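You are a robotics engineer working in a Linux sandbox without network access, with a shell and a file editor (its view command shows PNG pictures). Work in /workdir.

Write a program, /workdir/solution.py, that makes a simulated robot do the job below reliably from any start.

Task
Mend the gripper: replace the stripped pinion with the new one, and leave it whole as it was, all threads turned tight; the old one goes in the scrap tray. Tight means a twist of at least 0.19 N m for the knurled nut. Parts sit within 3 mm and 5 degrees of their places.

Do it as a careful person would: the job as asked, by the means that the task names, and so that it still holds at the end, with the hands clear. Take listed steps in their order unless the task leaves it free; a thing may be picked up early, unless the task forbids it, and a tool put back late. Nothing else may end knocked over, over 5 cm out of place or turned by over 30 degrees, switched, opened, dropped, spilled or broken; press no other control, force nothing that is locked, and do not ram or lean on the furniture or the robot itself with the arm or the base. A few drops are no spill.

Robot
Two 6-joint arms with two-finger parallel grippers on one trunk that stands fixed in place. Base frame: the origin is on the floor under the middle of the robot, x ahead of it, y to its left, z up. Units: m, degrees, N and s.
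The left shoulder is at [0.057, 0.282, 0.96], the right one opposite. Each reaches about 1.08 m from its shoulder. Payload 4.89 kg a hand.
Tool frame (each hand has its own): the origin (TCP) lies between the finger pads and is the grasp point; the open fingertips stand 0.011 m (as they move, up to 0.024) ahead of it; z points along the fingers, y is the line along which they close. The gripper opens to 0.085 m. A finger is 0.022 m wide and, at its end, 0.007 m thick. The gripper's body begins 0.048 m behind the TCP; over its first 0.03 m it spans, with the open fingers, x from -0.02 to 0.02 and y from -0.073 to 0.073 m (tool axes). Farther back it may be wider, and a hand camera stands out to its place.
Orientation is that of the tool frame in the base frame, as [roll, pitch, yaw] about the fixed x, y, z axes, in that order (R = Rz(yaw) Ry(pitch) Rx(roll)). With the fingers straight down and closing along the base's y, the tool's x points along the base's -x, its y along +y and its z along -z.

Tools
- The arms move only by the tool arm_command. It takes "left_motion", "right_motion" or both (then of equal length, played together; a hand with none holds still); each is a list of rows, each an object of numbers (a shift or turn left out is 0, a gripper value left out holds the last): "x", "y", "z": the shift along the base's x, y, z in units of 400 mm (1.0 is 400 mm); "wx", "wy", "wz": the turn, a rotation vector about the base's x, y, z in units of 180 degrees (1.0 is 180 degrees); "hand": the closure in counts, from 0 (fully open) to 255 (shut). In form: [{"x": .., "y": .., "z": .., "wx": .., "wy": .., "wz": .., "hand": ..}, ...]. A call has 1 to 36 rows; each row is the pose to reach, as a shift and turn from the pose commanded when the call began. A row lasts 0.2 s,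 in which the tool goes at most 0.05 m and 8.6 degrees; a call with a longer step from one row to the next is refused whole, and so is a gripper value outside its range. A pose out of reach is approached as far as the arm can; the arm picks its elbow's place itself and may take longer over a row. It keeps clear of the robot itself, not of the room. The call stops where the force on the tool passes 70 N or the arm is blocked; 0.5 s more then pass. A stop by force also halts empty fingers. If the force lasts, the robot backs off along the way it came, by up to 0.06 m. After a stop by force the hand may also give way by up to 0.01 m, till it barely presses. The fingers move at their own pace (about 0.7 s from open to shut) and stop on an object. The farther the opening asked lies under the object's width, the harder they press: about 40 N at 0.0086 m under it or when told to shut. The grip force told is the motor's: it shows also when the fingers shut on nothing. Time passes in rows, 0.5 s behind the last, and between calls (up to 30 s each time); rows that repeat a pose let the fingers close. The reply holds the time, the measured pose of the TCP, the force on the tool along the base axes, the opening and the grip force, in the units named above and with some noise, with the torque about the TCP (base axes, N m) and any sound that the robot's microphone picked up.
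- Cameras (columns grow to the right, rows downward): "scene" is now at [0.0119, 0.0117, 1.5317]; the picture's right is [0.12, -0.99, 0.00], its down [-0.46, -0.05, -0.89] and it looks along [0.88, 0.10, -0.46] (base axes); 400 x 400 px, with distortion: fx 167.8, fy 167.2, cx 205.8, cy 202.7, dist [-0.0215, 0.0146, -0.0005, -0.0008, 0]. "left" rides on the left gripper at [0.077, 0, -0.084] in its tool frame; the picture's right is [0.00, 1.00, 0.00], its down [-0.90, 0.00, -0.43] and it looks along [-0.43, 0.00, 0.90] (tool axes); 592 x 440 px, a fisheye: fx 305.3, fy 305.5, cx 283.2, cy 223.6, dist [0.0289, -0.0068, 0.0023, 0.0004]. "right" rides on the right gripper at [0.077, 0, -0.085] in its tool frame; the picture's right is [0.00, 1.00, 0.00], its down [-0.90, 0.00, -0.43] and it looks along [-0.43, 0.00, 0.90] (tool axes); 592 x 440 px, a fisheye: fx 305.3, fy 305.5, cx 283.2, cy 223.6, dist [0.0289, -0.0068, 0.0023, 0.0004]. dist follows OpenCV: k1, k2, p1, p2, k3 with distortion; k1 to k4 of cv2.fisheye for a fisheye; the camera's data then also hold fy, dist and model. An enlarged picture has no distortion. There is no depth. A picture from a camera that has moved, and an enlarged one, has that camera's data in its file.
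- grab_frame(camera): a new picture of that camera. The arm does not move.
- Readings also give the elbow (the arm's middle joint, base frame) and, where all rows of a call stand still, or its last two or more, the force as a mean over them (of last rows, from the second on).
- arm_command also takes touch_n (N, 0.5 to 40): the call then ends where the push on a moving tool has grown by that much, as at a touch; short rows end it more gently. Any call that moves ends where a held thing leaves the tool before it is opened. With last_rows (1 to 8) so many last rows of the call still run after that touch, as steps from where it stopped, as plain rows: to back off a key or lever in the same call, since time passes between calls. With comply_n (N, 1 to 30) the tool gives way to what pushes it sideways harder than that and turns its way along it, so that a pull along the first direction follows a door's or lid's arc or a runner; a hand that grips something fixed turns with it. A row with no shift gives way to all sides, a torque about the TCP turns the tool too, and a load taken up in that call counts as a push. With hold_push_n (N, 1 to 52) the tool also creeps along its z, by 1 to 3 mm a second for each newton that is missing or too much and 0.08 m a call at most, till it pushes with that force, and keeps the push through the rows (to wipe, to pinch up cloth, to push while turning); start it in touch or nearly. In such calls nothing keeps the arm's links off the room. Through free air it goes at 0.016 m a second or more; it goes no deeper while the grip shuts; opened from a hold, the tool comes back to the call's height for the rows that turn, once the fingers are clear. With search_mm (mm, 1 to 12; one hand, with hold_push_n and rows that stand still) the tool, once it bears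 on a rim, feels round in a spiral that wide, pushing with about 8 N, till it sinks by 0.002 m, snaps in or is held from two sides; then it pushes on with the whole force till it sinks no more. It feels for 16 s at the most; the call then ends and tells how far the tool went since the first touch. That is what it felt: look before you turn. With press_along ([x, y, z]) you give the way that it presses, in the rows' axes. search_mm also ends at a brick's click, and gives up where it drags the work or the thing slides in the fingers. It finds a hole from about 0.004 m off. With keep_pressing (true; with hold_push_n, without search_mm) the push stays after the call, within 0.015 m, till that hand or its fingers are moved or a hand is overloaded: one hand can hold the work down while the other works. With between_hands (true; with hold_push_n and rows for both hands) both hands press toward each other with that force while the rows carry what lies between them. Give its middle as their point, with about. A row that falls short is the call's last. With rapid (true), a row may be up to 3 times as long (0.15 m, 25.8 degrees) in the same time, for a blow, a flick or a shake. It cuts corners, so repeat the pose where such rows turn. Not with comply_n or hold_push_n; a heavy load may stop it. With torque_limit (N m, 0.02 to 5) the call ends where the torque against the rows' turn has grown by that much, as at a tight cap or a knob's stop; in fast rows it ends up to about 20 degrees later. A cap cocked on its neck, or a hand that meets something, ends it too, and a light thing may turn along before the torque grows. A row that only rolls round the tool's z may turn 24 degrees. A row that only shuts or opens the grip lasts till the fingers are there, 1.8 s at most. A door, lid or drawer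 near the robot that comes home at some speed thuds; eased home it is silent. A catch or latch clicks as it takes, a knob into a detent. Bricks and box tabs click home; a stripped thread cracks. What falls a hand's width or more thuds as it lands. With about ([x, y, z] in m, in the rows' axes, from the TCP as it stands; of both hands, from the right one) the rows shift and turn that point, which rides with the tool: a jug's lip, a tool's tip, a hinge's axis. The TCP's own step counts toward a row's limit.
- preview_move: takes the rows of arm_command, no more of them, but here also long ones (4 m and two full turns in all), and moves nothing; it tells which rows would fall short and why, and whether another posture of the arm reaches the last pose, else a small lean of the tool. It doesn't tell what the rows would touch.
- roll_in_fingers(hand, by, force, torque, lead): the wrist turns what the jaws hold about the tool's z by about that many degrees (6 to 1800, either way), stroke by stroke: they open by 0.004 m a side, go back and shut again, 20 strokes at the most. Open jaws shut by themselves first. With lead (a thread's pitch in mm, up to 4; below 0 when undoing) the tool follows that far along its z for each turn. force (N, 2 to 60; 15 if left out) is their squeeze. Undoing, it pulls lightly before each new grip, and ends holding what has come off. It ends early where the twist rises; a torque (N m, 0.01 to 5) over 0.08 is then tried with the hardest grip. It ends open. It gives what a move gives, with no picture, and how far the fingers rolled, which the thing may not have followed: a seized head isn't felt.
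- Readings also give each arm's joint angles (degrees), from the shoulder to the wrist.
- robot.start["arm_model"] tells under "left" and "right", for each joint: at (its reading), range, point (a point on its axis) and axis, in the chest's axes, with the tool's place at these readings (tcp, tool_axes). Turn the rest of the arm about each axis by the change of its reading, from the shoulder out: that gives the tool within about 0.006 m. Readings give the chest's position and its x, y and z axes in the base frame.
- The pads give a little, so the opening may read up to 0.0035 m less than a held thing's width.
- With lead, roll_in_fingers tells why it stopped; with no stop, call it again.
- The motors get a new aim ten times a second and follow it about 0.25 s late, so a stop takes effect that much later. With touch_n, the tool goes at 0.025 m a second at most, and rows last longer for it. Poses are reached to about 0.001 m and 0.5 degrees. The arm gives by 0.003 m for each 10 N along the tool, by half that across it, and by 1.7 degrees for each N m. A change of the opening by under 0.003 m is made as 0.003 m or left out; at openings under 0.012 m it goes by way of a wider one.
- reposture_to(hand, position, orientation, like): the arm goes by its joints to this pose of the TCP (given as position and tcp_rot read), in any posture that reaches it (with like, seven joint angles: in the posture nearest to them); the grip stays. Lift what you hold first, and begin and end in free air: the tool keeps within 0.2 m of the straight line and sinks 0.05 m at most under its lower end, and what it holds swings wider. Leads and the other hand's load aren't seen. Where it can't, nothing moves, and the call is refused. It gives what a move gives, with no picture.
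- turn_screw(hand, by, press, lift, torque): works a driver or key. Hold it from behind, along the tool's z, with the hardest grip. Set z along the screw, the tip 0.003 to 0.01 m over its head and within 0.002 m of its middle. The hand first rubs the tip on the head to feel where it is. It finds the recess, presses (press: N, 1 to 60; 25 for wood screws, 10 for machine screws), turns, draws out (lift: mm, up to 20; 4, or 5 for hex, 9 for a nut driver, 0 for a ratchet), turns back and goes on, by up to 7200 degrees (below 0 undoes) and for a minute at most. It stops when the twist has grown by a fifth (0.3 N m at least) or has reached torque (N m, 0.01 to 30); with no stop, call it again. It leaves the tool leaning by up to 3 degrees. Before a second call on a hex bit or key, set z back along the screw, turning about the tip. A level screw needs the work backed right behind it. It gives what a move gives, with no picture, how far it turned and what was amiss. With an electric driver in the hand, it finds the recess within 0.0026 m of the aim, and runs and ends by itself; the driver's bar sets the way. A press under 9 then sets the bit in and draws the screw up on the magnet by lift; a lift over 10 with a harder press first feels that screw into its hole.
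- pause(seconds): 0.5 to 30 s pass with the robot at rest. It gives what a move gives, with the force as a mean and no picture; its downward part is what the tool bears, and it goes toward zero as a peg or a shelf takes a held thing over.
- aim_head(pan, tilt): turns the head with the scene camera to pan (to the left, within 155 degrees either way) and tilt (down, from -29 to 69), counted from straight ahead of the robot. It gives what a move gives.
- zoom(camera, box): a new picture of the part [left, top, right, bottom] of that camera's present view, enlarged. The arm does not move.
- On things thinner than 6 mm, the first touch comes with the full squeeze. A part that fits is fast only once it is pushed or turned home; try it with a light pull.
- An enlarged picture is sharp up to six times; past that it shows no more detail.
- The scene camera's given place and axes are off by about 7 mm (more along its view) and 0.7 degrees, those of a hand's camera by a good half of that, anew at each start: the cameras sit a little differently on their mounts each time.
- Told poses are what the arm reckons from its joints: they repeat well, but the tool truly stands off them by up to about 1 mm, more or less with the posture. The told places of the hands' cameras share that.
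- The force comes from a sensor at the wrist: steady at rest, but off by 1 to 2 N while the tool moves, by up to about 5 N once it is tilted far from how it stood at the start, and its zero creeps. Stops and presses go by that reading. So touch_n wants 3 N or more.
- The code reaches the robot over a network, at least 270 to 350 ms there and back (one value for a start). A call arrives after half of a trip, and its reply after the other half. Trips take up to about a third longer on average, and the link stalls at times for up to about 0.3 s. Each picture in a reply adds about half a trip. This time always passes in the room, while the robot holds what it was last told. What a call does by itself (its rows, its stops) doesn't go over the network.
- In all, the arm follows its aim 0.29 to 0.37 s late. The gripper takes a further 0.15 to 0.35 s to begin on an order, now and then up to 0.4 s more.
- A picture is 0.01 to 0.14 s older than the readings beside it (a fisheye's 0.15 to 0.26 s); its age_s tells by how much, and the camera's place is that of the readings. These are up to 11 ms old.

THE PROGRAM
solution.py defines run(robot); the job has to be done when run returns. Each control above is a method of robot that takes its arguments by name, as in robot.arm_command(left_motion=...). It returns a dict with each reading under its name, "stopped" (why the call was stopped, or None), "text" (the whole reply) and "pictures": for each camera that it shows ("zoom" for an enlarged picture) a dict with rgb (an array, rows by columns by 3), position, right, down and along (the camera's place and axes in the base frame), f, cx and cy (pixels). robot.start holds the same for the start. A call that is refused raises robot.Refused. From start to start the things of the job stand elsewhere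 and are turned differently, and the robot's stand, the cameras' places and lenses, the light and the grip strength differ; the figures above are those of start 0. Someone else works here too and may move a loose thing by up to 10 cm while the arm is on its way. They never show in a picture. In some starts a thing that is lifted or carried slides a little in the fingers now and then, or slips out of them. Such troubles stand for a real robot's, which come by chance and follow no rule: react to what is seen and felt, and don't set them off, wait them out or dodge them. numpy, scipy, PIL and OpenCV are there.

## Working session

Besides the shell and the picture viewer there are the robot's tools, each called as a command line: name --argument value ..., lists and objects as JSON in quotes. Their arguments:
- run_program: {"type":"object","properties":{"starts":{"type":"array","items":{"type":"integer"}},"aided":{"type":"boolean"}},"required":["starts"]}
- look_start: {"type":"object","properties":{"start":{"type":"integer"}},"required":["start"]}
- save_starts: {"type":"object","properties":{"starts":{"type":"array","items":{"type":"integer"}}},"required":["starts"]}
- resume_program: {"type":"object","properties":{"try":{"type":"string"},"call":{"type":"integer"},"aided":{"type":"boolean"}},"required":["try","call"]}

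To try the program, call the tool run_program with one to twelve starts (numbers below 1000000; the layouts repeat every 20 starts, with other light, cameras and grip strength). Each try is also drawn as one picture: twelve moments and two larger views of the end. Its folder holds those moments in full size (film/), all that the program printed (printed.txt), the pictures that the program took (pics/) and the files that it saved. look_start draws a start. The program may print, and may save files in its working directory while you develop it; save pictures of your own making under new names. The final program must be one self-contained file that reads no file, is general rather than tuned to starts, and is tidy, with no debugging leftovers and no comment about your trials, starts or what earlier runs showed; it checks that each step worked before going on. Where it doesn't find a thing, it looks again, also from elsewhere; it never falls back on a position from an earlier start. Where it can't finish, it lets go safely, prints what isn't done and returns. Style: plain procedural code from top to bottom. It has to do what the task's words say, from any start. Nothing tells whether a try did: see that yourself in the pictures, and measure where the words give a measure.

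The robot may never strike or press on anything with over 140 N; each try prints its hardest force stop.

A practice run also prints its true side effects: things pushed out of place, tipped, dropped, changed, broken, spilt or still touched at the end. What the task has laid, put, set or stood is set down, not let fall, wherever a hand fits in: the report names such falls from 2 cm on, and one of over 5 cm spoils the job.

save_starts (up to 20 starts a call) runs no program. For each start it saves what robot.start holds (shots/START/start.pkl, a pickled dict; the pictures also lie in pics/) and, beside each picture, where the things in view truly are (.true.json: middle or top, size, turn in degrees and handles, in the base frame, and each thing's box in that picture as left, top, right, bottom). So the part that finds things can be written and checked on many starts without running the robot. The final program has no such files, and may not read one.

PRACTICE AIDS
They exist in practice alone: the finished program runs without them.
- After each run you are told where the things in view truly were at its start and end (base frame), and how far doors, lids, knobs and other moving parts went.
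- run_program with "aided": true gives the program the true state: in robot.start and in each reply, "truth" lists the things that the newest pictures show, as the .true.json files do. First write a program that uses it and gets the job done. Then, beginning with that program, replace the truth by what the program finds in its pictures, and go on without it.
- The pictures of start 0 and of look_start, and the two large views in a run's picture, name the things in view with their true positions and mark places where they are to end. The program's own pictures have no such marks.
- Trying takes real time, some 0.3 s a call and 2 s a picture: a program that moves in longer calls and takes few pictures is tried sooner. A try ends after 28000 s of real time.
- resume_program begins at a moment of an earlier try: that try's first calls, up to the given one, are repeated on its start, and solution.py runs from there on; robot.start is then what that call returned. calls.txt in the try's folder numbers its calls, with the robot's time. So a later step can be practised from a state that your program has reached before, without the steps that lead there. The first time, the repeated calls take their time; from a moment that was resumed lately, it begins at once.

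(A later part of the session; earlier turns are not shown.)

```bash
cd /workdir/dev/src; cat 6_*.py
```

```text
# ---------------------------------------------------------------- picking up and putting down

def seat_of(name):
    return on_model(PARTS[name]["seat"]), job["model"][1]


def held_pose():
    offset, axes = job["grasp"]
    return job["tip"] + job["axes"] @ offset, job["axes"] @ axes


def hand_for(place, axes):
    """The hand's pose that brings the held part to a pose."""
    hand = axes @ job["grasp"][1].T
    return place - hand @ job["grasp"][0], hand


def grasp_tilt():
    """The lean of the hand that keeps the held part level."""
    return rz(yaw_of(job["grasp"][1])) @ job["grasp"][1].T


def let_go():
    """Note that the held part is now loose, where the hand had it; returns its name."""
    name, job["held"] = job["held"], None
    job["loose"][name] = held_pose()
    return name


def spins(name):
    """The turns that have to be tried to recognise a part."""
    return {"bracket": np.arange(-90, 90, 2), "pinion": np.arange(-12, 13, 3)}.get(name.split()[-1], [0])


def usable(name, poses, width):
    """Those poses that the arm reaches with the hand clear of known things, the roomy ones first and none like an earlier one."""
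    rooms = [(clearance(tip, hand, width + 11, name), tip, hand) for tip, hand in poses
             if -160 <= yaw_of(hand) * job["side"] <= 130 and reaches(tip, hand)]
    chosen = []
    for room, tip, hand in sorted(rooms, key=lambda entry: -min(entry[0] // 2, 2)):
        if room > 0 and all(np.linalg.norm((tip - other)[:2]) > 4 or abs(hand[:, 1] @ axes[:, 1]) < 0.9 for other, axes in chosen):
            chosen.append((tip, hand))
    if not chosen:
        raise Mishap(f"there is no room to grip the {name}")
    return chosen


def slides(name):
    """How far beside its middle a part may be gripped when something is in the way."""
    return (0, 36, -36) if name == "bracket" else (0, 5, -5)


def grips(name, place, axes):
    """The hand's poses for gripping an upright part, leaning as far as the errand needs."""
    part = PARTS[name]
    tip = place + part["grip"] * UP
    goals = [tip + 15 * UP] + [at_height(seat_of(name)[0], part["peg"] + part["grip"] + 6)] * (name != "old pinion")
    lean = max(tilt_of(leaning(goal, LEVEL)) for goal in goals)
    if name == "bracket":
        yaws = wrap(yaw_of(axes), 180) + np.array([0, 180])
    else:
        yaws = (bearing(tip) if lean > 0.1 else yaw_of(job["model"][1])) + np.array(sorted(range(-180, 180, 15), key=abs))
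    hands = [rz(yaw) @ ry(-lean * np.sign(np.cos(np.radians(yaw - bearing(tip))))) for yaw in yaws]
    return usable(name, [(tip + slide_by * rz(yaw_of(hand))[:, 0] + 11 * abs(hand[2, 0]) * UP, hand)
                         for slide_by in slides(name) for hand in hands], part["width"])


def has_colour(view, name, place):
    top = place + ring(0.38 * PARTS[name]["width"], PARTS[name]["size"][2] * (name != "bracket"))[None, :, 0]
    return likeness(view, top, PARTS[name]["colour"]).mean() > 0.12


def taken(name, middle):
    """Whether another part of the same colour is known to lie at a point."""
    places = {**{other: seat_of(other)[0] for other in job["fitted"]}, **{other: pose[0] for other, pose in job["loose"].items()}}
    return any(other != name and PARTS[other]["colour"] == PARTS[name]["colour"]
               and np.linalg.norm(middle - place - 6 * UP) < 12 for other, place in places.items())


def inspect(name, place, axes):
    """Look from close by for the part standing near a place on the table, and note its pose if it is there."""
    part = PARTS[name]
    tip, hand = grips(name, place, axes)[0]
    travel(at_height(tip, CLEAR), hand, part["width"] + 11)
    if clearance(tip + 40 * UP, hand, 50, name) > 5:
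        move(tip + 40 * UP, hand, step=10, hold=1, touch_n=8)
    view = look(place + part["size"][2] / 2 * UP, part["size"][0] / 2 + 28)
    place = at_height(place, floor_under(view, place))
    poses = [(place, rz(yaw_of(axes) + spin)) for spin in spins(name)]
    place, axes, quality = locate(view, part["shape"], poses, 16)
    if quality < 0.6 or not has_colour(view, name, place) or taken(name, place + 6 * UP):
        return False
    job["loose"][name] = place, axes
    return True


def seat_yaw(name):
    """The hand's heading against the model at which it fits between the posts and the jaws."""
    return -90 * job["side"] if name == "collar" or "pinion" in name else 0


def seen_on_peg(name):
    """Look from above whether the part is on its peg, and note it as fitted or as loose there if it is."""
    part = PARTS[name]
    job["loose"].pop(name, None)
    job["fitted"].add(name)
    view_model(part["seat"], seat_yaw(name))
    job["fitted"].discard(name)
    seat, axes = job["loose"][name] = seat_of(name)
    view = look(seat + 12 * UP, part["size"][0] / 2 + 18)
    turns = spins(name) if "pinion" in name else (-1, 0, 1)
    poses = [(seat + height * UP, axes @ rz(spin)) for height in np.arange(0, 14, 1.5) for spin in turns]
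    place, axes, quality = locate(view, part["shape"], poses, 1.2)
    if quality < 0.5 or not has_colour(view, name, place):
        return False
    job["loose"][name] = np.r_[seat[:2], place[2]], axes
    if place[2] < seat[2] + 4 or "nut" in name:
        del job["loose"][name]
        job["fitted"].add(name)
    return True


def straddle(name, poses, width):
    """Lower the open fingers round a part in the first of some poses at which they meet nothing."""
    for count, (tip, hand) in enumerate(poses[:9]):
        if count or np.linalg.norm((tip - job["tip"])[:2]) > 25 or abs(yaw_of(hand @ job["axes"].T)) > 20:
            travel(at_height(tip, CLEAR), hand, width + 11)
        if not move(tip + 22 * UP, hand, width + 11, step=10, touch_n=8):
            move(tip, step=5, hold=1, touch_n=7)
        if job["tip"][2] < tip[2] + 2:
            return
    raise Mishap(f"something keeps the fingers from the {name}")


def pick_up(name):
    """Grip a part that is on the model or stands where it was last seen, and lift it clear."""
    part = PARTS[name]
    if name in job["fitted"]:
        view_model(part["seat"], seat_yaw(name))
        place, axes = job["loose"][name] = seat_of(name)
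        job["fitted"].discard(name)
        straddle(name, [(place + part["grip"] * UP, axes @ rz(seat_yaw(name)))], part["width"])
    else:
        place, axes = job["loose"][name]
        straddle(name, grips(name, place, axes), part["width"])
    take_hold(name, place, axes if name in ("bracket", "new pinion") else rz(yaw_of(job["axes"])), part["width"])
    lift()
    if abs(job["grasp"][0][0]) > 15:
        raise Mishap(f"the {name} could only be gripped by its end")


def take_hold(name, place, axes, width):
    set_fingers(width - 5.5, hold=1)
    if abs(opening() - width) > 2:
        raise Mishap(f"the fingers missed the {name}")
    job["grasp"] = (place - job["tip"]) @ job["axes"], job["axes"].T @ axes
    job["held"], job["width"] = name, width
    job["loose"].pop(name, None)
    job["fitted"].discard(name)


def lift():
    """Draw the held part straight up, gently for as long as it may be on a peg."""
    place = held_pose()[0]
    if place[2] > job["table"] + 30:
        free = job["table"] + PARTS[job["held"]]["peg"] + 3 - place[2]
        move(job["tip"] + max(free, 3) * UP, step=5)
    rise()


def check_grasp():
    """Measure how the held part lies in the fingers; returns whether it has stayed as it was gripped."""
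    part = PARTS[job["held"]]
    place, axes = held_pose()
    view = look(place + part["size"][2] / 2 * UP, part["size"][0] / 2 + 12)
    offset, relative = job["grasp"]
    place, axes = view["tip"] + view["hand"] @ offset, view["hand"] @ relative
    turns = spins(job["held"]) if "pinion" in job["held"] else [0]
    seen, seen_axes, quality = locate(view, part["shape"], [(place, axes @ rz(spin)) for spin in turns], 4, tilt=2)
    if quality < 0.45 or np.linalg.norm(seen - place) > 2 or seen_axes[:, 2] @ axes[:, 2] < np.cos(np.radians(5)):
        return False
    spin = yaw_of(axes.T @ seen_axes) * ("pinion" in job["held"])
    job["grasp"] = ((seen + place) / 2 - view["tip"]) @ view["hand"], relative @ rz(spin)
    return True


def set_down(place, hand):
    """Lower the held part till it rests on the surface at a place, let go and withdraw."""
    name = job["held"]
    tip = place - hand @ job["grasp"][0]
    travel(at_height(tip, CLEAR), hand)
    if not move(tip + 4 * UP, hand, step=10, touch_n=5):
        move(tip - 5 * UP, step=1.5, hold=1, touch_n=3)
    if job["tip"][2] > tip[2] + 8:
        raise Mishap(f"something lies where the {name} was to go")
    let_go()
    job["loose"][name] = place, rz(yaw_of(job["loose"][name][1]))
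    set_fingers(job["width"] + 11)
    move(job["tip"] + 25 * UP, step=15)


def park(name):
    """Put the held part down on a free piece of table in front of the model."""
    wish = on_model([*PARKING[name], 0])
    tilt = grasp_tilt()
    steep = tilt_of(tilt) > 15
    travel(at_height(on_model([-60, PARKING[name][1] / 2, 0]), CLEAR + 40 * steep), job["model"][1] @ (LEVEL if steep else tilt))
    view = look(wish, 1000)
    yaws = (0, -90, 90) if name == "bracket" else (120, 90, -150) if steep and tilt[0, 2] > 0 else (0,)
    for spare in (40, 30, 20):
        length, width = PARTS[name]["size"][0] + spare / 2, job["width"] + spare
        for yaw in yaws:
            size = (width, width) if name != "bracket" else (width, length) if yaw else (length, width)
            hand = job["model"][1] @ rz(yaw * job["side"]) @ tilt
            for place in free_spots(view, "table", size, wish)[:600:3]:
                tip = place - hand @ job["grasp"][0]
                if reaches(tip, hand) and clearance(tip, hand, job["width"] + 11, name) > spare / 4:
                    return set_down(place, hand)
    raise Mishap(f"there is no free place for the {name}")


def seen_in_scrap(name):
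    place, axes = job["loose"][name]
    return inspect(name, place, axes) and lies_in(look(place, 45), job["loose"][name][0], "red")


def scrap(name):
    """Set the held part down in the red tray and see that it lies there."""
    for shift in (130, -130, 0):
        travel(at_height(on_model([-50, shift, 0]), CLEAR + 40), LEVEL)
        places = free_spots(look(on_model([0, 1.4 * shift, 0]), 1000), "red", (66, 66), on_model([-100, 0, 0]), 4)
        if len(places):
            place = (places[0] + places.mean(0)) / 2
            set_down(place, leaning(place + 35 * UP, rz(bearing(place))))
            if not seen_in_scrap(name):
                raise Mishap(f"the {name} doesn't lie in the scrap tray")
            return
    raise Mishap("the scrap tray can't be found")


# ---------------------------------------------------------------- parts that have fallen or been moved

def examine(name, near):
    """Look at a point from three sides for the part in any attitude; returns a score, its middle and its axes."""
    views = []
    for yaw in (-90, 0, 90):
        travel(at_height(near, CLEAR + 10), job["model"][1] @ rz(yaw * job["side"]), 60)
        views.append(look(near, PARTS[name]["size"][0] / 2 + 22))
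    return any_pose(views, name, near)


def stand_up(name, middle, axes):
    """Take up a part that lies askew or on the model, and put it on the table as upright as one tilt of the hand gets it."""
    _, width, height = PARTS[name]["size"]
    waist = middle + {"nut": 3, "pinion": -5.5}.get(name.split()[-1], 0) * axes[:, 2]
    if name == "bracket":
        yaws = np.degrees(np.arctan2(-axes[0, 1], axes[1, 1])) + np.array([0, 180])
    elif 20 < tilt_of(axes) < 160:
        yaws = np.degrees(np.arctan2(axes[1, 2], axes[0, 2])) + np.array([0, 180])
    else:
        yaws = bearing(middle) + np.array(sorted(range(-180, 180, 15), key=abs))

    def tilts(hand):
        """The hand's tilt that would level the part, and the nearest to it that the table allows."""
        top = axes[:, 2] @ hand
        wanted = wrap(np.degrees(np.arctan2(-top[0], top[2])) - 60) + 60
        return wanted, np.clip(wanted, -25, 55)

    hands = [rz(yaw) @ ry(lean) for lean in (0, -25, 25) for yaw in yaws]
    hands.sort(key=lambda hand: abs(np.subtract(*tilts(hand))) // 20)
    poses = []
    for depth, slide_by, hand in [(depth, by, hand) for depth in (6, 2) for by in slides(name) for hand in hands]:
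        tip = waist - depth * hand[:, 2] + (slide_by + 14 * hand[2, 0] * (waist[2] < job["table"] + 6)) * hand[:, 0]
        poses.append((tip + max(job["table"] + 2 + 11 * abs(hand[2, 0]) - tip[2], 0) * UP, hand))
    straddle(name, usable(name, poses, width), width)
    righted = rz(yaw_of(job["axes"])) @ ry(tilts(job["axes"])[1]) @ job["axes"].T
    below = min((job["tip"] - middle) @ righted[2] - 11 * abs(righted[2] @ job["axes"][:, 0]),
                -height / 2 * abs(righted[2] @ axes[:, 2]) - width / 2.5 * np.hypot(*(righted @ axes)[:2, 2]))
    take_hold(name, middle + below * righted[2], righted.T @ rz(yaw_of(job["axes"])), width - 0.7)
    lift()
    park(name)


def search(name):
    """Look over the table and the model for the part, nearest to where it was last; returns its middle and axes."""
    last = job["loose"].get(name, job["model"])[0]
    views = [overview(on_model((-20, shift, 0))) for shift in (-120, 0, 120)]
    for point in patches(views, name, last)[:4]:
        score, middle, axes = examine(name, point)
        if score > 0.3:
            return middle, axes
    raise Mishap(f"the {name} can't be found")


def find(name):
    """Find a part that isn't known to be fitted: where it was last, on its peg or anywhere else, and stand it up if need be."""
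    if name in job["loose"]:
        last, axes = job["loose"][name]
        if last[2] < job["table"] + 30:
            if inspect(name, last, axes):
                return
        elif np.linalg.norm((last - seat_of(name)[0])[:2]) < 25 and seen_on_peg(name):
            return
    for _ in range(5):
        middle, axes = search(name)
        place = middle - PARTS[name]["size"][2] / 2 * UP
        if tilt_of(axes) < 15 and place[2] < job["table"] + 9 and inspect(name, place, axes):
            return
        stand_up(name, middle, axes)
    raise Mishap(f"the {name} can't be stood upright")


# ---------------------------------------------------------------- fitting parts onto the block

def probe(place, axes):
    """Bring the held part slowly down to a pose; returns how far short of it something holds the part up."""
    tip, hand = hand_for(place, axes)
    move(tip, hand, step=2, hold=2)
    return measured_pose()[0][2] - tip[2]


def line_up(name, yaw):
    """Hover over the part's seat and measure both the block and the grasp; returns the axes that the part is to have."""
    view_model(PARTS[name]["seat"], yaw, grasp_tilt())
    if not check_grasp():
        raise Mishap(f"the {name} has shifted in the fingers")
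    period = {"bracket": 180, "new pinion": TOOTH}.get(name, 1)
    return job["model"][1] @ rz(period * round((yaw + yaw_of(job["grasp"][1])) / period))


def onto_peg(name, axes):
    """Feel the held part onto its peg, trying to either side if it doesn't sink; returns the place that let it on."""
    seat, peg = seat_of(name)[0], PARTS[name]["peg"]
    move(*hand_for(at_height(seat, peg + 10), axes), step=20)
    move(*hand_for(at_height(seat, peg + 3), axes), step=3, hold=1, touch_n=5)
    seat = seat - (measured_pose()[0] - job["tip"]) / 2
    for x, y in ((0, 0), (1.3, 0), (-1.3, 0), (0, 1.3), (0, -1.3), (2.6, 0), (-2.6, 0)):
        place = seat + rz(yaw_of(job["axes"])) @ [x, y, 0]
        move(*hand_for(at_height(place, peg + 2), axes))
        if probe(at_height(place, peg - 3.5), axes) < 2.2:
            return place
        move(job["tip"] + 5.5 * UP)
    raise Mishap(f"the {name} doesn't go onto its peg")


def mesh_with_racks(place, axes):
    """Lower the pinion to the racks and turn it till its teeth go between theirs; returns the axes at which they do."""
    move(*hand_for(at_height(place, RACK_TOP + 3), axes), step=4, touch_n=7)
    for spin in (0, 4, -4, 8, -8, 12, -12, 2, -2, 6, -6, 10, -10):
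        move(*hand_for(at_height(place, RACK_TOP + 2), axes @ rz(spin)))
        if probe(at_height(place, RACK_TOP - 3.5), axes @ rz(spin)) < 1.8:
            return axes @ rz(spin)
        move(job["tip"] + 5.5 * UP)
    raise Mishap("the pinion doesn't mesh with the racks")


def fit_part(name):
    """Slide the held pinion, collar or bracket down to its seat, let go and see that it sits there."""
    part = PARTS[name]
    axes = line_up(name, seat_yaw(name))
    place = onto_peg(name, axes)
    if name == "new pinion":
        axes = mesh_with_racks(place, axes)
    move(*hand_for(at_height(place, part["seat"][2] + 2), axes), step=3, touch_n=8)
    if probe(at_height(place, part["seat"][2] - 1.5), axes) > 4:
        raise Mishap(f"the {name} doesn't go home")
    let_go()
    set_fingers(part["width"] + 11)
    if not (seen_on_peg(name) and name in job["fitted"]):
        raise Mishap(f"the {name} doesn't sit in its place")
```

```bash
cd /workdir/dev/src; cat 7_*.py 8_*.py; cat ../build.sh; cat wrap.py ../wrap.py 2>/dev/null
```

```text
# ---------------------------------------------------------------- the knurled nuts

def nut_yaw(name):
    return bearing(seat_of(name)[0]) - yaw_of(job["model"][1])


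def nut_grip(name, height, yaw=None):
    """The hand's pose with its axis through a nut and its fingertips at a height; it leans only if it has to."""
    stud = seat_of(name)[0]
    hand = leaning(at_height(stud, 103), job["model"][1] @ rz(nut_yaw(name) if yaw is None else yaw))
    dip = 19 * np.hypot(*hand[:2, 2])
    return at_height(stud, 95) + (height + dip - 95) * hand[:, 2], hand


def feel_nut_top(name):
    """Press lightly on the nut's top with nearly shut fingers; returns how much higher it is than a seated nut's."""
    top = at_height(seat_of(name)[0], 97.6)
    hand = nut_grip(name, 97)[1]
    move(top + 14 * UP, hand, 14, step=20)
    move(top - 14 * UP, step=1.5, touch_n=4)
    move(job["tip"] - 2 * UP, hold=2)
    height = measured_pose()[0][2] - 7 * np.hypot(*hand[:2, 2]) - top[2]
    move(job["tip"] + 7 * UP)
    return height


def grip_deep(name, yaw):
    """Take the whole knurl in the hardest grip, which the bracket's flanges allow only near one heading of the hand."""
    move(*nut_grip(name, 93, yaw), 32, step=20)
    move(*nut_grip(name, 86.5, yaw), step=3, hold=1, touch_n=7)
    zero = reading("torque")[2]
    set_fingers(0, hold=1)
    if abs(opening() - PARTS[name]["width"]) > 2:
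        job["fitted"].discard(name)
        job["loose"][name] = seat_of(name)
        raise Mishap(f"the fingers missed the {name}")
    return zero


def sweep(name, way, height, limit):
    """One stroke of the wrist with a light grip, upwards (1) or downwards (-1); returns whether it ended early."""
    tip = nut_grip(name, height)[0]
    if np.linalg.norm(np.cross(tip - job["tip"], job["axes"][:, 2])) > 0.3 or job["tip"][2] < job["table"] + 90:
        move(tip, width=32)
    roll(-way * STROKE / 2 - wrist_angle(), rise=(tip - job["tip"]) @ job["axes"][:, 2])
    bite = 1.0 * (way < 0 and height > 93)
    if roll(way * STROKE, rise=way * STROKE / 360 - bite, before=22 - way / 2, after=32, torque_limit=limit):
        set_fingers(32)
        return True
    return False


def unscrew(name):
    """Break a nut loose, undo it with strokes of the wrist and lift it off its stud."""
    view_model(PARTS[name]["seat"], 0)
    move(*nut_grip(name, 106, -ARC), 32, step=20)
    for _ in range(2):
        grip_deep(name, -ARC)
        roll(2 * ARC, step=4, after=32)
    for stroke in range(11):
        if sweep(name, 1, 91.5 + min(stroke, 1), 0.3) or stroke < 6:
            continue
        tip, hand = nut_grip(name, THREAD_START + PARTS[name]["grip"])
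        move(tip, hand)
        set_fingers(0, hold=2)
        slack = reading("mean force")[2]
        move(tip + 2.5 * UP, hold=2)
        pull = slack - reading("mean force")[2]
        move(tip)
        if pull < 2.5:
            take_hold(name, at_height(seat_of(name)[0], THREAD_START), rz(yaw_of(hand)), PARTS[name]["width"])
            return lift()
        set_fingers(32)
    raise Mishap(f"the {name} doesn't come off")


def tighten(name):
    """Turn the nut on in small steps with the hardest grip; returns the twist that it has borne at least twice."""
    twists = [0.0, 0.0]
    for arc in range(4):
        zero = grip_deep(name, ARC)
        for _ in range(6):
            if twists[-2] < TIGHT + 0.1:
                roll(-ARC / 3, hold=1)
                twists = sorted(twists + [reading("torque")[2] - zero])
        set_fingers(32)
        if twists[-2] >= TIGHT + 0.1 or arc and twists[-2] < 0.1:
            break
    return twists[-2]


def screw_on(name):
    """Set the held nut on its stud, run it down with a light grip, tighten it and feel that it is down."""
    onto_peg(name, line_up(name, nut_yaw(name)))
    let_go()
    set_fingers(32)
    del job["loose"][name]
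    job["fitted"].add(name)
    move(*nut_grip(name, 94))
    for stroke in range(12):
        snug = sweep(name, -1, 94 if stroke < 2 else 92, 0.08 if stroke > 4 else 0.15)
        if (snug and stroke > 4 or stroke > 7) and tighten(name) > TIGHT + 0.06:
            move(job["tip"] + 20 * UP)
            if feel_nut_top(name) > 1.5:
                raise Mishap(f"the {name} has bound above its seat")
            return
    raise Mishap(f"the {name} doesn't come tight")


# ---------------------------------------------------------------- the job

def calibrate(views, place, axes):
    """Fit the camera's mount and the model's pose to views of the whole model; returns the share of edges that agree."""
    def scene(x):
        return [(mounted(view, x[:7]), put(WHOLE, place + [x[7], x[8], 0], axes @ rz(x[9]))) for view in views]

    unknowns, quality = fit(scene, np.r_[job["mount"], 0, 0, 0], [4, 4, 4, 0.5, 0.5, 0.5, 0.7, 2, 2, 1])
    job["mount"] = unknowns[:7]
    job["model"] = place + [unknowns[7], unknowns[8], 0], axes @ rz(unknowns[9])
    return quality


def survey(guess):
    """Measure the model, the table's height and the hand camera's mount; returns whether the model is near guess."""
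    job["mount"], job["table"] = np.zeros(7), TABLE
    guess = at_height(guess, 0)
    view = overview(guess)
    places = guess + grid((-25, 25), (-25, 25)).reshape(-1, 3)
    score, place, axes = scan_for_model(view, places, np.arange(-30, 31, 3), 27)[0]
    if score < 0.2:
        return False
    job["model"] = place, axes
    job["table tone"] = np.nanmedian(tones(view, on_model(grid(np.arange(-125, -70, 3), np.arange(-70, 71, 3)))), axis=(0, 1))
    views, sightings = [], []
    for yaw in (0, 90, -90, -160):
        travel(at_height(place, 160) - [20, 0, 0], rz(yaw * job["side"]))
        view = look(place + 80 * UP, 75)
        sight = pixels(view, place + 85 * UP)
        poses = [(on_plane(view, sight, place + (85 + rise_by) * UP) - 85 * UP, axes @ rz(spin))
                 for rise_by in range(-14, 15, 2) for spin in ((-1, 0, 1) if views else (-3, -2, -1, 0, 1, 2, 3))]
        score, seen, axes = spot(view, WHOLE, poses, 14)
        if score < 0.3:
            return False
        views.append(view)
        sightings.append(seen - place)
    shifts = np.linalg.lstsq(np.vstack([np.c_[-view["hand"], LEVEL[:, :2]] for view in views]),
                             np.concatenate(sightings), rcond=None)[0]
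    job["mount"][:3] = shifts[:3]
    if calibrate(views, place + [*shifts[3:], 0], axes) < 0.6:
        return False
    travel(*nut_grip("near nut", CLEAR))
    error = feel_nut_top("near nut")
    job["table"] += error
    job["mount"][2] += error
    set_fingers(36)
    job["model"] = job["model"][0] + error * UP, job["model"][1]
    move(*nut_grip("near nut", 92), step=4, hold=2, touch_n=7)
    return calibrate(views + [look(job["tip"], 28)], *job["model"]) > 0.6


def recover():
    """After a mishap: put down what is still held, or open the fingers, and lift the hand clear."""
    if job["held"]:
        lift()
        park(job["held"])
    else:
        set_fingers(max(opening(), min(opening() + 11, 43)))
    rise()


def bring(name, destination):
    """Take a part and hand it to destination(name), beginning again after a mishap."""
    for attempt in range(7):
        try:
            if attempt:
                recover()
            if name not in job["fitted"]:
                find(name)
            if name in job["fitted"] and destination is fit_part:
                return
            if name in job["fitted"] and "nut" in name:
                unscrew(name)
            else:
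                pick_up(name)
            return destination(name)
        except Mishap as mishap:
            print(f"Trying again: {mishap}.")
    raise Mishap(f"the {name} couldn't be brought to its place")


def find_model():
    """Clear the head's view, find the model and choose the hand that will do the work."""
    for side in (1, -1):
        use_hand(side)
        step_aside()
    for guess in head_guesses():
        use_hand(1 if guess[1] > 25 else -1)
        try:
            if survey(guess):
                return
        except Mishap as mishap:
            print(f"Looking again: {mishap}.")
        step_aside()
    raise Mishap("the model gripper can't be found")


def look_over():
    """A last look: the stripped pinion is still in the scrap tray and the model is whole."""
    if not seen_in_scrap("old pinion"):
        bring("old pinion", scrap)
    view_model((0, 0, 0), 0)
    if locate(look(on_model(85 * UP), 70), WHOLE, [job["model"]], 2)[2] < 0.5:
        raise Mishap("the model doesn't look whole")


def let_go_safely():
    """Park what is held or, failing that, lower it onto whatever is below, and open the fingers."""
    try:
        recover()
    except Mishap:
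        if job["held"]:
            name = let_go()
            move(at_height(job["tip"], 2), step=5, touch_n=4)
            set_fingers(PARTS[name]["width"] + 11)


def run(robot):
    job.clear()
    job.update(robot=robot, reply=robot.start, table=TABLE, held=None, loose={}, fitted=set(PARTS) - {"new pinion"})
    steps = [("take off", name, park) for name in ("near nut", "far nut", "bracket", "collar")]
    steps += [("scrap", "old pinion", scrap)]
    steps += [("fit", name, fit_part) for name in ("new pinion", "collar", "bracket")]
    steps += [("screw on", name, screw_on) for name in ("far nut", "near nut")]
    try:
        try:
            find_model()
            while steps:
                bring(*steps[0][1:])
                del steps[0]
            look_over()
            print("The gripper is mended and the stripped pinion is in the scrap tray.")
        except Mishap as mishap:
            print(f"The job isn't done: {mishap}.")
            for verb, name, _ in steps:
                print(f"Still to do: {verb} the {name}.")
            let_go_safely()
        step_aside()
    except Mishap as mishap:
        print(f"The hand couldn't be drawn clear: {mishap}.")
#!/bin/bash
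# build.sh final | build.sh dev [extra files]
cd /workdir/dev
cat src/[1-9]*.py > main.py
if [ "$1" = final ]; then cp main.py ../solution.py; else shift; cat main.py wrap.py "$@" > ../solution.py; fi
python3 -m py_compile ../solution.py && python3 -m pyflakes main.py 2>/dev/null; wc -l main.py


# ======== development wrapper
import pickle as _pk, time as _tm, traceback as _tb, sys as _sy
_LOG = open('log.txt', 'w'); _N = [0]; _DEPTH = [0]; _T0 = _tm.time(); _TRUTH = {}
def _f(v):
    if isinstance(v, dict): return v.get('name', 'dict')
    if callable(v): return v.__name__
    if isinstance(v, np.ndarray):
        if v.shape == (3, 3): return 'R(%.1f,%.1f)' % (yaw_of(v), np.degrees(np.arccos(min(v[2, 2], 1))))
        return str(np.round(v, 2).tolist()).replace(' ', '') if v.size <= 11 else 'arr%s' % (v.shape,)
    if isinstance(v, (tuple, list)): return '(' + ','.join(_f(e) for e in v[:4]) + (',..%d' % len(v) if len(v) > 4 else '') + ')'
    if isinstance(v, (float, np.floating)): return '%.3g' % v if abs(v) < 100 else '%.1f' % v
    return str(v)
def _log(*a):
    _LOG.write('%6.1f ' % job['reply']['clock'] + ' ' * _DEPTH[0] + ' '.join(str(e) for e in a) + '\n'); _LOG.flush()
def _tr(r):
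    for t in r.get('truth') or []:
        if 'centre' in t and any(k in t['name'] for k in ('nut', 'pinion', 'collar', 'bracket', 'rack', 'body')):
            _log('   T', t['name'], [round(1000 * c) for c in t['centre']], 'yaw', t['yaw'], 'tilt', t['tilt'])
def _wrap(name, entry=True):
    fn = globals()[name]
    def inner(*a, **k):
        head = name + _f(a) + (str({x: _f(y) for x, y in k.items()}) if k else '')
        if entry: _log('>', head)
        _DEPTH[0] += 1
        try: r = fn(*a, **k)
        except Mishap as e:
            _DEPTH[0] -= 1; _log('!', name, e); raise
        _DEPTH[0] -= 1
        if r is not None or not entry: _log('<', name if entry else head, '=', _f(r))
        return r
    inner.__name__ = name
    globals()[name] = inner
_play = play
def play(rows, **k):
    try: return _play(rows, **k)
    finally:
        r = job['reply']; h = job['hand']; p = measured_pose()
        extra = [l for l in r['text'].split('\n') if not l.startswith(('chest', 'head', 'left', 'right', 'clock', 'stopped'))]
        _log('.', _sy._getframe(2).f_code.co_name, len(rows), np.round(p[0], 1).tolist(), 'e', np.round(p[0] - rows[-1][0], 1).tolist(), _f(p[1]), 'j6 %.0f' % wrist_angle(), 'F', r.get(h + '_mean force', r.get(h + '_wrist_force')), 'Tz', r[h + '_torque'][2], 'w %.1f' % opening(), 'g', r[h + '_gripper_force'], (r['stopped'] or '')[:110], extra or '')
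_zoom = zoom
def zoom(camera, middle, half):
    rb = job['robot']; z = rb.zoom; got = []
    class _R:
        start = rb.start; Refused = rb.Refused
        def zoom(self, **k): got.append(z(**k)); return got[0]
    job['robot'] = _R()
    try: v = _zoom(camera, middle, half)
    finally: job['robot'] = rb
    _N[0] += 1; f = _sy._getframe(1)
    while f.f_code.co_name in ('look', 'inner', 'overview'): f = f.f_back
    v['name'] = 'v%03d_%s' % (_N[0], f.f_code.co_name)
    cv2.imwrite(v['name'] + '.png', v['rgb'][:, :, ::-1])
    _pk.dump({**{k: x for k, x in v.items() if k not in ('rgb', 'cache')}, 'truth': got[0].get('truth'), 'camera': camera, 'job': {k: x for k, x in job.items() if k not in ('robot', 'reply')}}, open(v['name'] + '.pkl', 'wb'))
    _log('LOOK', v['name']); _tr(got[0])
    return v
for _n in ('survey', 'bring', 'pick_up', 'find', 'inspect', 'park', 'scrap', 'set_down', 'fit_part', 'onto_peg', 'mesh_with_racks', 'unscrew', 'screw_on', 'tighten', 'recover', 'view_model', 'check_grasp', 'feel_nut_top', 'seen_on_peg', 'grip_deep', 'seen_in_scrap', 'examine', 'stand_up', 'search', 'straddle', 'look_over') + tuple(globals().get('_MORE', ())):
    if _n in globals(): _wrap(_n)
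for _n in ('locate', 'scan_for_model', 'calibrate', 'usable', 'patches', 'free_spots', 'floor_under', 'probe', 'has_colour'):
    if _n in globals(): _wrap(_n, False)
_run = run
def run(robot):
    try: _run(robot)
    except Exception:
        _log(_tb.format_exc()); print(_tb.format_exc()[-600:])
    _log('END mount', _f(job.get('mount')), 'table', job['table'], 'real', round(_tm.time() - _T0), 'cpu', round(_tm.process_time()))
```

```bash
cd /workdir; ls; ls runs | tail -30; cat dev/tr1.py dev/x2.py dev/restore.py; cat dev/t6.py; cat dev/show.sh
```

```text
__pycache__
dev
pics
runs
shots
solution.py
start0
tab.py
011_start23
011_start24
011_start25
011_start26
011_start27
011_start28
011_start29
011_start30
011_start31
012_start1
012_start14
012_start7
013_start1
013_start17
013_start3
013_start7
014_start1
015_start102
015_start104
015_start105
015_start106
015_start108
015_start109
015_start110
015_start111
015_start112
015_start115
015_start116
015_start118
016_start110
TRIALS = [('new pinion', (-100, 90), 45, 110, 55), ('collar', (-95, -60), 30, 110, 55), ('near nut', (-100, -95), 45, 110, 55), ('old pinion', (0, 22), 110, 90, 30), ('far nut', (-90, 100), 80, 110, 55)]

_TN = {'near nut': 'knurled nut', 'far nut': 'knurled nut', 'collar': 'brass collar', 'bracket': 'shaft bracket', 'old pinion': 'stripped pinion', 'new pinion': 'new pinion'}
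def throw(name, where, height, yaw, tilt):
    pick_up(name)
    hand = job['model'][1] @ rz(yaw * job['side']) @ ry(tilt)
    p = on_model([where[0], where[1] * job['side'], 0])
    travel(at_height(p, max(height, CLEAR)), hand)
    move(at_height(p, height), hand, step=20, touch_n=8)
    let_go(); set_fingers(60); job['loose'][name] = at_height(p, 100), LEVEL
    rise()
def trial(name, *a):
    try:
        if name not in job['loose']: find(name)
        _log('THROW', name, a); throw(name, *a)
    except Mishap as e:
        print(name, 'throw failed', e); recover(); return
    for k in range(3):
        try:
            find(name); print(name, a, 'ok at', job['reply']['clock']); return
        except Mishap as e:
            print(name, a, e); recover()
    job['loose'].pop(name, None); job['fitted'].discard(name)
def run(robot):
    restore(robot, STATE)
    try:
        for t in TRIALS: trial(*t)
    except Exception:
        _log(_tb.format_exc()); print(_tb.format_exc()[-900:])

def restore(robot, pkl):
    v = _pk.load(open(pkl, 'rb')) if isinstance(pkl, str) else pkl
    job.clear(); job.update(v['job'])
    class _RB:
        start = dict(robot.start, pictures=_START_PICS)
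        def __getattr__(self, n): return getattr(robot, n)
    job.update(robot=_RB(), reply=robot.start)
    use_hand(job['side'])
_START_PICS = {k: dict(rgb=np.zeros((440, 592, 3), np.uint8), cx=283.2, cy=223.6, f=305.3) for k in ('left', 'right')}
def truth_now(point=None):
    r = job['robot'].zoom(camera=job['hand'], box=[150, 100, 450, 400]) if point is None else job['robot'].grab_frame(camera=point)
    return r.get('truth') or []
def nut_truth(name):
    s = seat_of(name)[0]
    ts = [t for t in truth_now() if 'nut' in t['name'] and np.hypot(1000 * t['centre'][0] - s[0], 1000 * t['centre'][1] - s[1]) < 10]
    return ts[0]['yaw'] if ts else None
import sys; sys.path.insert(0,'/workdir/dev')
from off import *
import re,time
TN={'near nut':'knurled nut','far nut':'knurled nut','collar':'brass collar','bracket':'shaft bracket','old pinion':'stripped pinion','new pinion':'new pinion'}
def cases(d):
    out=[];cur=None
    for l in open(d+'/log.txt'):
        m=re.search(r'> examine\(([a-z ]+),(\[.*\])\)',l)
        if m: cur=dict(name=m[1],near=np.array(eval(m[2])),fs=[],t=l.split()[0]); out.append(cur)
        m=re.search(r'LOOK (v\d+_examine)',l)
        if m: cur['fs'].append(d+'/'+m[1]+'.png')
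    res=[];seen=[]
    for c in out:
        if len(c['fs'])<3: continue
        ts=[t for f in c['fs'] for t in pickle.load(open(f[:-4]+'.pkl','rb'))['truth'] if t['name']==TN[c['name']] and np.linalg.norm(1000*np.array(t['centre'])[:2]-c['near'][:2])<25]
        c['truth']=ts[0] if ts else None
        key=(c['name'],tuple(np.round(c['near']/6)),ts and (ts[0]['tilt'],ts[0]['yaw']))
        if key in seen: continue
        seen.append(key); res.append(c)
    return res
def crop(v,e,m,r=26):
    im=draw(v,e); p=pixels(v,m); s=v['f']/np.linalg.norm(v['eye']-m)*r
    return cv2.resize(cv2.getRectSubPix(im,(int(2*s),int(2*s)),tuple(p)),(220,220))
def one(c):
    vs=[load(f) for f in c['fs']]; job.update(vs[0]['job']); vs=[mounted(v,job['mount']) for v in vs]; t0=time.time()
    s,m,a=any_pose(vs,c['name'],c['near']); t=c['truth']
    txt='%s %-10s score %.2f tilt %3.0f '%(c['fs'][0][-16:-12],c['name'],s,tilt_of(a))+('true %3d err %s'%(t['tilt'],np.round(m-1000*np.array(t['centre']),1)) if t else 'none')+' %.0fs'%(time.time()-t0)
    return txt,[crop(v,outline(c['name'],v,m,a),m,PARTS[c['name']]['size'][0]/2+10) for v in vs]
if __name__=='__main__':
    from multiprocessing import Pool
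    cv2.setNumThreads(1)
    cs=[c for d in sys.argv[1].split(',') for c in cases('/workdir/runs/'+d)]
    if len(sys.argv)>2: cs=[c for c in cs if re.search(sys.argv[2],c['name']+' '+c['fs'][0]+(' true' if c['truth'] else ' none'))]
    rs=Pool(2).map(one,cs)
    for r in rs: print(r[0])
    sheet([i for r,c in zip(rs,cs) if c['truth'] for i in r[1]][:36],6,220)
#!/bin/bash
# show.sh dir from to [T]
awk -v a=$2 -v b=$3 '$1>=a && $1<=b' /workdir/runs/$1/log.txt | { if [ -z "$4" ]; then grep -v '   T '; else cat; fi; } | sed -E -e 's/< (locate|scan_for_model|calibrate|free_spots|patches|grasp_pose)\(.*\)(\{.*\})? = /< \1 = /' -e 's/, /,/g' -e 's/stopped in row/stop/' -e 's/ +/ /g' | cut -c1-${W:-150}
```

```bash
cd /workdir; W=190 dev/show.sh 016_start110 850 1010 T | grep -v -E "T (stripped|model|shaft|knurled|new|rack|upper|lower)" | grep -v -E "LOOK|\. travel|\. rise" | head -120
```

```text
 850.3 T brass collar [726,3,747] yaw 159.0 tilt 90
 850.3 T gripper body [827,-50,785] yaw -90.0 tilt 0
 854.5 T brass collar [726,3,747] yaw 159.0 tilt 90
 854.5 T gripper body [827,-50,785] yaw -90.0 tilt 0
 854.5 < examine = (0.442,[725.78,2.85,746.6],R(-113.5,90.0))
 854.5 < search = ([725.78,2.85,746.6],R(-113.5,90.0))
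 854.5 > stand_up(collar,[725.78,2.85,746.6],R(-113.5,90.0))
 854.5 < usable(collar,(([726.73,5.2,746.45],R(68.0,25.0)),([725.78,2.85,741.8],R(68.0,0.0)),([726.73,5.2,746.45],R(-112.0,25.0)),([724.83,0.49,746.45],R(68.0,25.0)),..36),15) = (([724.83,0.
 854.5 > straddle(collar,(([724.83,0.49,746.45],R(68.0,25.0)),([727.66,7.48,741.8],R(68.0,0.0)),([723.13,-3.71,746.45],R(-112.0,25.0))),15)
 858.8 . move 7 [726.8,2.3,884.7] e [-0.4,-0.1,-0.1] R(68.2,0.2) j6 46 F [-0.5,0.0,-0.3] Tz -0.01 w 58.9 g 0.1 
 866.0 . straddle 11 [724.3,0.5,768.2] e [-0.5,0.0,-0.2] R(67.9,25.1) j6 37 F [-1.7,-0.5,1.2] Tz 0.07 w 25.8 g 0.0 
 868.1 . straddle 6 [723.9,0.5,746.6] e [-0.9,-0.0,0.2] R(67.9,25.0) j6 37 F [-1.9,-0.1,1.2] Tz 0.08 w 25.8 g 0.0 
 869.9 . take_hold 2 [723.9,0.5,746.6] e [-0.9,-0.0,0.2] R(67.9,25.0) j6 37 F [-1.87,-0.19,1.36] Tz 0.07 w 14.1 g 17.4 
 873.7 > park(collar)
 876.6 T brass collar [769,-23,917] yaw 136.0 tilt 115
 876.6 T gripper body [827,-50,785] yaw -90.0 tilt 0
 876.6 < free_spots = arr(7212,3)
 876.6 < free_spots = arr(7212,3)
 876.6 < free_spots = arr(7212,3)
 876.6 > set_down([733.19,4.33,739.8],R(149.9,55.0))
 879.8 . move 7 [766.6,-23.4,915.0] e [-0.5,0.3,0.2] R(149.6,0.2) j6 130 F [-0.6,0.0,-0.1] Tz -0.03 w 14.1 g 16.6 
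 888.3 . set_down 13 [735.2,3.1,752.6] e [0.1,-0.1,-0.2] R(149.7,54.9) j6 126 F [-1.0,-0.2,-2.6] Tz 0.12 w 14.1 g 16.6 
 890.2 . set_down 7 [734.9,3.3,749.8] e [-0.2,0.1,6.0] R(149.8,54.9) j6 126 F [-1.6,-0.3,-1.7] Tz 0.14 w 14.1 g 17.2 stop 5 (right hand): the force on the tool changed by as much as was aske
 891.8 . set_down 1 [734.8,3.3,749.9] e [-0.1,0.0,0.1] R(149.8,54.9) j6 126 F [-1.32,-0.27,-2.37] Tz 0.14 w 25.1 g 0.1 
 893.3 . set_down 2 [734.7,3.0,774.9] e [-0.2,-0.2,0.1] R(149.7,54.9) j6 126 F [-1.0,-0.2,-2.5] Tz 0.09 w 25.1 g 0.1 
 893.3 > search(collar)
 899.8 . move 7 [734.7,2.8,874.6] e [-0.2,-0.4,-0.2] R(0.0,0.1) j6 -22 F [-0.2,-0.4,-0.1] Tz -0.01 w 25.1 g 0.1 
 901.9 T brass collar [738,2,747] yaw -121.0 tilt 90
 901.9 T gripper body [827,-50,785] yaw -90.0 tilt 0
 904.4 T brass collar [738,2,747] yaw -121.0 tilt 90
 904.4 T gripper body [827,-50,785] yaw -90.0 tilt 0
 906.8 T brass collar [738,2,747] yaw -121.0 tilt 90
 906.8 T gripper body [827,-50,785] yaw -90.0 tilt 0
 906.8 < patches = ([737.18,0.33,744.8],[698.88,-143.6,744.8],[786.88,-145.78,744.8],[698.85,-161.6,744.8],..6)
 906.8 > examine(collar,[737.18,0.33,744.8])
 911.1 T brass collar [738,2,747] yaw -121.0 tilt 90
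 911.1 T gripper body [827,-50,785] yaw -90.0 tilt 0
 915.1 T brass collar [738,2,747] yaw -121.0 tilt 90
 915.1 T gripper body [827,-50,785] yaw -90.0 tilt 0
 919.2 T brass collar [738,2,747] yaw -121.0 tilt 90
 919.2 T gripper body [827,-50,785] yaw -90.0 tilt 0
 919.2 < examine = (0.446,[737.68,1.73,746.6],R(-26.5,90.1))
 919.2 < search = ([737.68,1.73,746.6],R(-26.5,90.1))
 919.2 > stand_up(collar,[737.68,1.73,746.6],R(-26.5,90.1))
 919.2 < usable(collar,(([735.52,3.05,746.45],R(148.5,25.0)),([737.68,1.73,741.8],R(148.5,0.0)),([735.52,3.05,746.45],R(-31.5,25.0)),([737.68,1.73,741.8],R(-31.5,0.0)),..36),15) = (([735.98,
 919.2 > straddle(collar,(([735.98,2.77,746.45],R(148.5,25.0)),([739.84,0.4,746.45],R(148.5,25.0)),([743.7,-1.97,746.45],R(-31.5,25.0))),15)
 924.4 . move 11 [736.9,0.3,884.4] e [-0.3,-0.1,-0.4] R(148.6,0.1) j6 126 F [-0.5,-0.3,-0.2] Tz -0.01 w 59.3 g 0.0 
 931.5 . straddle 11 [735.7,3.3,768.2] e [-0.2,0.5,-0.3] R(148.4,24.9) j6 121 F [-0.9,-0.2,-0.3] Tz 0.05 w 26.2 g 0.0 
 933.7 . straddle 6 [735.7,3.0,745.7] e [-0.2,0.2,-0.8] R(148.4,24.9) j6 121 F [-1.2,0.2,-0.6] Tz 0.04 w 26.2 g 0.1 
 935.6 . take_hold 2 [735.7,3.0,745.8] e [-0.2,0.2,-0.7] R(148.4,24.9) j6 121 F [-1.39,0.2,-0.51] Tz 0.05 w 14.1 g 16.3 
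 939.3 > park(collar)
 941.7 . move 7 [735.8,3.1,874.7] e [-0.2,0.3,-0.1] R(-0.0,0.0) j6 -22 F [-0.7,0.3,0.5] Tz -0.01 w 14.1 g 16.5 
 943.3 T brass collar [764,-24,914] yaw 134.0 tilt 115
 943.3 T gripper body [827,-50,785] yaw -90.0 tilt 0
 943.3 < free_spots = arr(7202,3)
 943.3 < free_spots = arr(7202,3)
 943.3 < free_spots = arr(7202,3)
 943.3 > set_down([733.19,4.33,739.8],R(149.9,55.0))
 946.5 . move 7 [766.8,-23.8,914.1] e [-0.3,-0.1,-0.7] R(149.9,0.1) j6 130 F [-0.6,-0.1,-0.3] Tz -0.02 w 14.1 g 16.2 
 955.0 . set_down 13 [732.1,4.7,753.1] e [0.3,-0.4,0.3] R(149.9,54.8) j6 126 F [-1.1,-0.5,-2.2] Tz 0.17 w 14.1 g 16.7 
 956.9 . set_down 7 [732.0,4.9,749.2] e [0.2,-0.2,5.4] R(149.9,54.8) j6 126 F [-0.8,-0.5,-1.6] Tz 0.16 w 14.1 g 16.4 stop 5 (right hand): the force on the tool changed by as much as was aske
 958.4 . set_down 1 [732.0,4.9,749.2] e [0.0,0.0,0.0] R(149.9,54.8) j6 126 F [-0.82,-0.34,-2.1] Tz 0.12 w 25.1 g 0.1 
 959.7 . set_down 2 [731.9,4.6,773.7] e [-0.1,-0.3,-0.5] R(149.9,54.8) j6 126 F [-1.0,0.0,-3.3] Tz 0.1 w 25.1 g 0.1 
 959.7 > search(collar)
 966.2 . move 7 [731.2,4.9,874.4] e [-0.8,-0.0,-0.4] R(-0.0,0.4) j6 -22 F [-0.4,-0.5,-0.1] Tz 0.0 w 25.1 g 0.1 
 968.5 T brass collar [738,2,747] yaw -119.0 tilt 90
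 968.5 T gripper body [827,-50,785] yaw -90.0 tilt 0
 970.9 T brass collar [738,2,747] yaw -119.0 tilt 90
 970.9 T gripper body [827,-50,785] yaw -90.0 tilt 0
 973.4 T brass collar [738,2,747] yaw -119.0 tilt 90
 973.4 T gripper body [827,-50,785] yaw -90.0 tilt 0
 973.4 < patches = ([739.18,2.32,744.8],[698.88,-143.6,744.8],[786.88,-145.78,744.8],[696.85,-159.59,744.8],..6)
 973.4 > examine(collar,[739.18,2.32,744.8])
 977.7 T brass collar [738,2,747] yaw -119.0 tilt 90
 977.7 T gripper body [827,-50,785] yaw -90.0 tilt 0
 981.9 T brass collar [738,2,747] yaw -119.0 tilt 90
 981.9 T gripper body [827,-50,785] yaw -90.0 tilt 0
 985.9 T brass collar [738,2,747] yaw -119.0 tilt 90
 985.9 T gripper body [827,-50,785] yaw -90.0 tilt 0
 985.9 < examine = (0.436,[737.78,1.92,747.4],R(-30.0,91.5))
 985.9 < search = ([737.78,1.92,747.4],R(-30.0,91.5))
 985.9 > stand_up(collar,[737.78,1.92,747.4],R(-30.0,91.5))
 985.9 < usable(collar,(([735.59,3.19,746.45],R(150.0,25.0)),([737.78,1.92,741.8],R(150.0,0.0)),([735.59,3.19,746.45],R(-30.0,25.0)),([737.78,1.92,741.8],R(-30.0,0.0)),..36),15) = (([736.05,
 985.9 > straddle(collar,(([736.05,2.92,746.45],R(150.0,25.0)),([739.98,0.65,746.45],R(150.0,25.0)),([743.9,-1.61,746.45],R(-30.0,25.0))),15)
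 991.0 . move 11 [738.9,2.7,884.7] e [-0.3,0.4,-0.1] R(150.2,0.4) j6 128 F [-0.5,-0.2,-0.4] Tz -0.01 w 59.3 g 0.1 
 998.1 . straddle 11 [735.8,3.1,768.5] e [-0.3,0.2,0.1] R(150.1,25.1) j6 123 F [-1.0,-0.4,-0.7] Tz 0.06 w 26.2 g 0.0 
1000.2 . straddle 6 [735.6,3.0,746.4] e [-0.4,0.1,-0.0] R(150.1,25.1) j6 123 F [-1.1,-0.1,-0.9] Tz 0.06 w 26.2 g 0.0 
1002.0 . take_hold 2 [735.6,3.0,746.4] e [-0.4,0.1,-0.0] R(150.1,25.1) j6 123 F [-0.99,0.02,-0.95] Tz 0.04 w 14.1 g 16.4 
1005.7 > park(collar)
1008.0 . move 7 [735.4,3.0,874.5] e [-0.6,0.1,-0.3] R(-0.0,0.4) j6 -22 F [-0.3,-0.6,-0.2] Tz -0.01 w 14.1 g 16.8 
1009.6 T brass collar [763,-23,914] yaw 135.0 tilt 115
1009.6 T gripper body [827,-50,785] yaw -90.0 tilt 0
1009.6 < free_spots = arr(7121,3)
1009.6 < free_spots = arr(7121,3)
1009.6 < free_spots = arr(7121,3)
1009.6 > set_down([733.19,4.33,739.8],R(149.9,55.0))
```

```bash
cd /workdir; cat dev/off.py; dev/build.sh dev; OMP_NUM_THREADS=1 python3 dev/t6.py 016_start110; tail -20 runs/015_start112/printed.txt; ls runs/015_start112 | grep -v '^v'
```

```text
import glob, pickle, sys, os
D=os.path.dirname(os.path.abspath(__file__))
for _f in sorted(glob.glob(D+'/src/[1-9]*.py')): exec(compile(open(_f).read(),_f,'exec'))
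GS={0:(877,50),1:(777,50),7:(827,-50),13:(877,-100)}
def old(f):
    p=pickle.load(open(f[:-4]+'.pkl','rb')); rgb=cv2.imread(f[:-4]+'.png')[:,:,::-1].copy()
    t,R=p['tool']; s=int(f.split('start')[1].split('/')[0])
    v={'rgb':rgb,'told f':p['f'],'centre':np.array([p['cx'],p['cy']]),'tip':t*1000+23.6*R[:,2],'hand':R@FLIP,'width':p['width']*1000,'load':(0,0),'cache':{},'truth':p['truth'],'name':f.split('runs/')[1][:-4],'G':np.array([*GS[s],740.]),'s':s}
    return mounted(v,np.zeros(7))
def load(f):
    v=pickle.load(open(f[:-4]+'.pkl','rb')); v['rgb']=cv2.imread(f[:-4]+'.png')[:,:,::-1].copy(); v['cache']={}; v['name']=f.split('runs/')[1][:-4]; return v
def draw(view, edges, up=1):
    im=cv2.resize(view['rgb'][:,:,::-1],None,fx=up,fy=up,interpolation=cv2.INTER_CUBIC).copy()
    uv,n,seen,scale=trace(view,edges); f=match(view,edges,0.5); o=((f[0]-uv)*n).sum(1)
    for p,w,d in zip(uv[seen],f[2][seen],o[seen]):
        good=w>0.2 and abs(d)<max(0.25*scale,1.2)
        cv2.circle(im,tuple(np.round(((p+0.5)*up-0.5)*16).astype(int)),20,(0,255,0) if good else (0,0,255),-1,cv2.LINE_AA,4)
    return im
def sheet(ims,cols,w,out='/tmp/m1.png'):
    ims=[cv2.resize(i,(w,int(w*i.shape[0]/i.shape[1])),interpolation=cv2.INTER_AREA) for i in ims]
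    while len(ims)%cols: ims.append(np.zeros_like(ims[0]))
    cv2.imwrite(out,np.vstack([np.hstack(ims[i:i+cols]) for i in range(0,len(ims),cols)]))
1266 main.py
v004 new pinion score 0.34 tilt   0 true   0 err [-0.8 -0.1  1.3] 11s
v011 new pinion score 0.31 tilt 172 true 170 err [ 0.5 -0.3  0.1] 10s
v018 new pinion score 0.19 tilt  90 true  90 err [ 0.2 -0.4  0.7] 11s
v021 new pinion score 0.17 tilt  93 none 12s
v024 new pinion score 0.12 tilt  95 none 10s
v027 new pinion score 0.15 tilt 109 none 11s
v043 new pinion score 0.15 tilt  95 none 12s
v065 collar     score 0.44 tilt  90 true  90 err [-0.2 -0.3 -0. ] 1s
v072 collar     score 0.45 tilt  90 true  90 err [-0.3 -0.3 -0.4] 1s
v079 collar     score 0.44 tilt  92 true  90 err [-0.2 -0.1  0.4] 1s
v086 collar     score 0.44 tilt  90 true  90 err [-0.3 -0.7  0.4] 1s
v093 collar     score 0.57 tilt   1 true 180 err [ 0.2  0.3 -0.2] 1s
v100 near nut   score 0.38 tilt   6 true 180 err [ 0.4 -0.1 -4.8] 3s
v107 near nut   score 0.40 tilt   5 true 180 err [-0.2  0.1 -5. ] 3s
v115 near nut   score 0.41 tilt   0 true 180 err [ 0.7 -0.7 -5.2] 3s
v123 near nut   score 0.41 tilt   2 true 180 err [-0.   0.3 -4.8] 3s
v131 near nut   score 0.41 tilt   1 none 3s
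v139 near nut   score 0.40 tilt   3 true 180 err [-0.   0.3 -5.2] 3s
v157 old pinion score 0.22 tilt   0 true   0 err [ 0.2 -0.9  1.1] 11s
v160 old pinion score 0.09 tilt  23 none 10s
v163 old pinion score 0.19 tilt  91 none 11s
v166 old pinion score 0.10 tilt  90 none 11s
v177 old pinion score 0.09 tilt  24 none 11s
v180 old pinion score 0.20 tilt  92 none 11s
v183 old pinion score 0.11 tilt  90 none 12s
v206 far nut    score 0.38 tilt   4 true 180 err [-0.5 -0.1 -4.2] 3s
Trying again: the far nut slipped out of the fingers.
Trying again: the far nut slipped out of the fingers.
Trying again: there is no room to grip the far nut.
The gripper is mended and the stripped pinion is in the scrap tray.
calls.txt
film
film.png
log.txt
pics
printed.txt
solution.py
```

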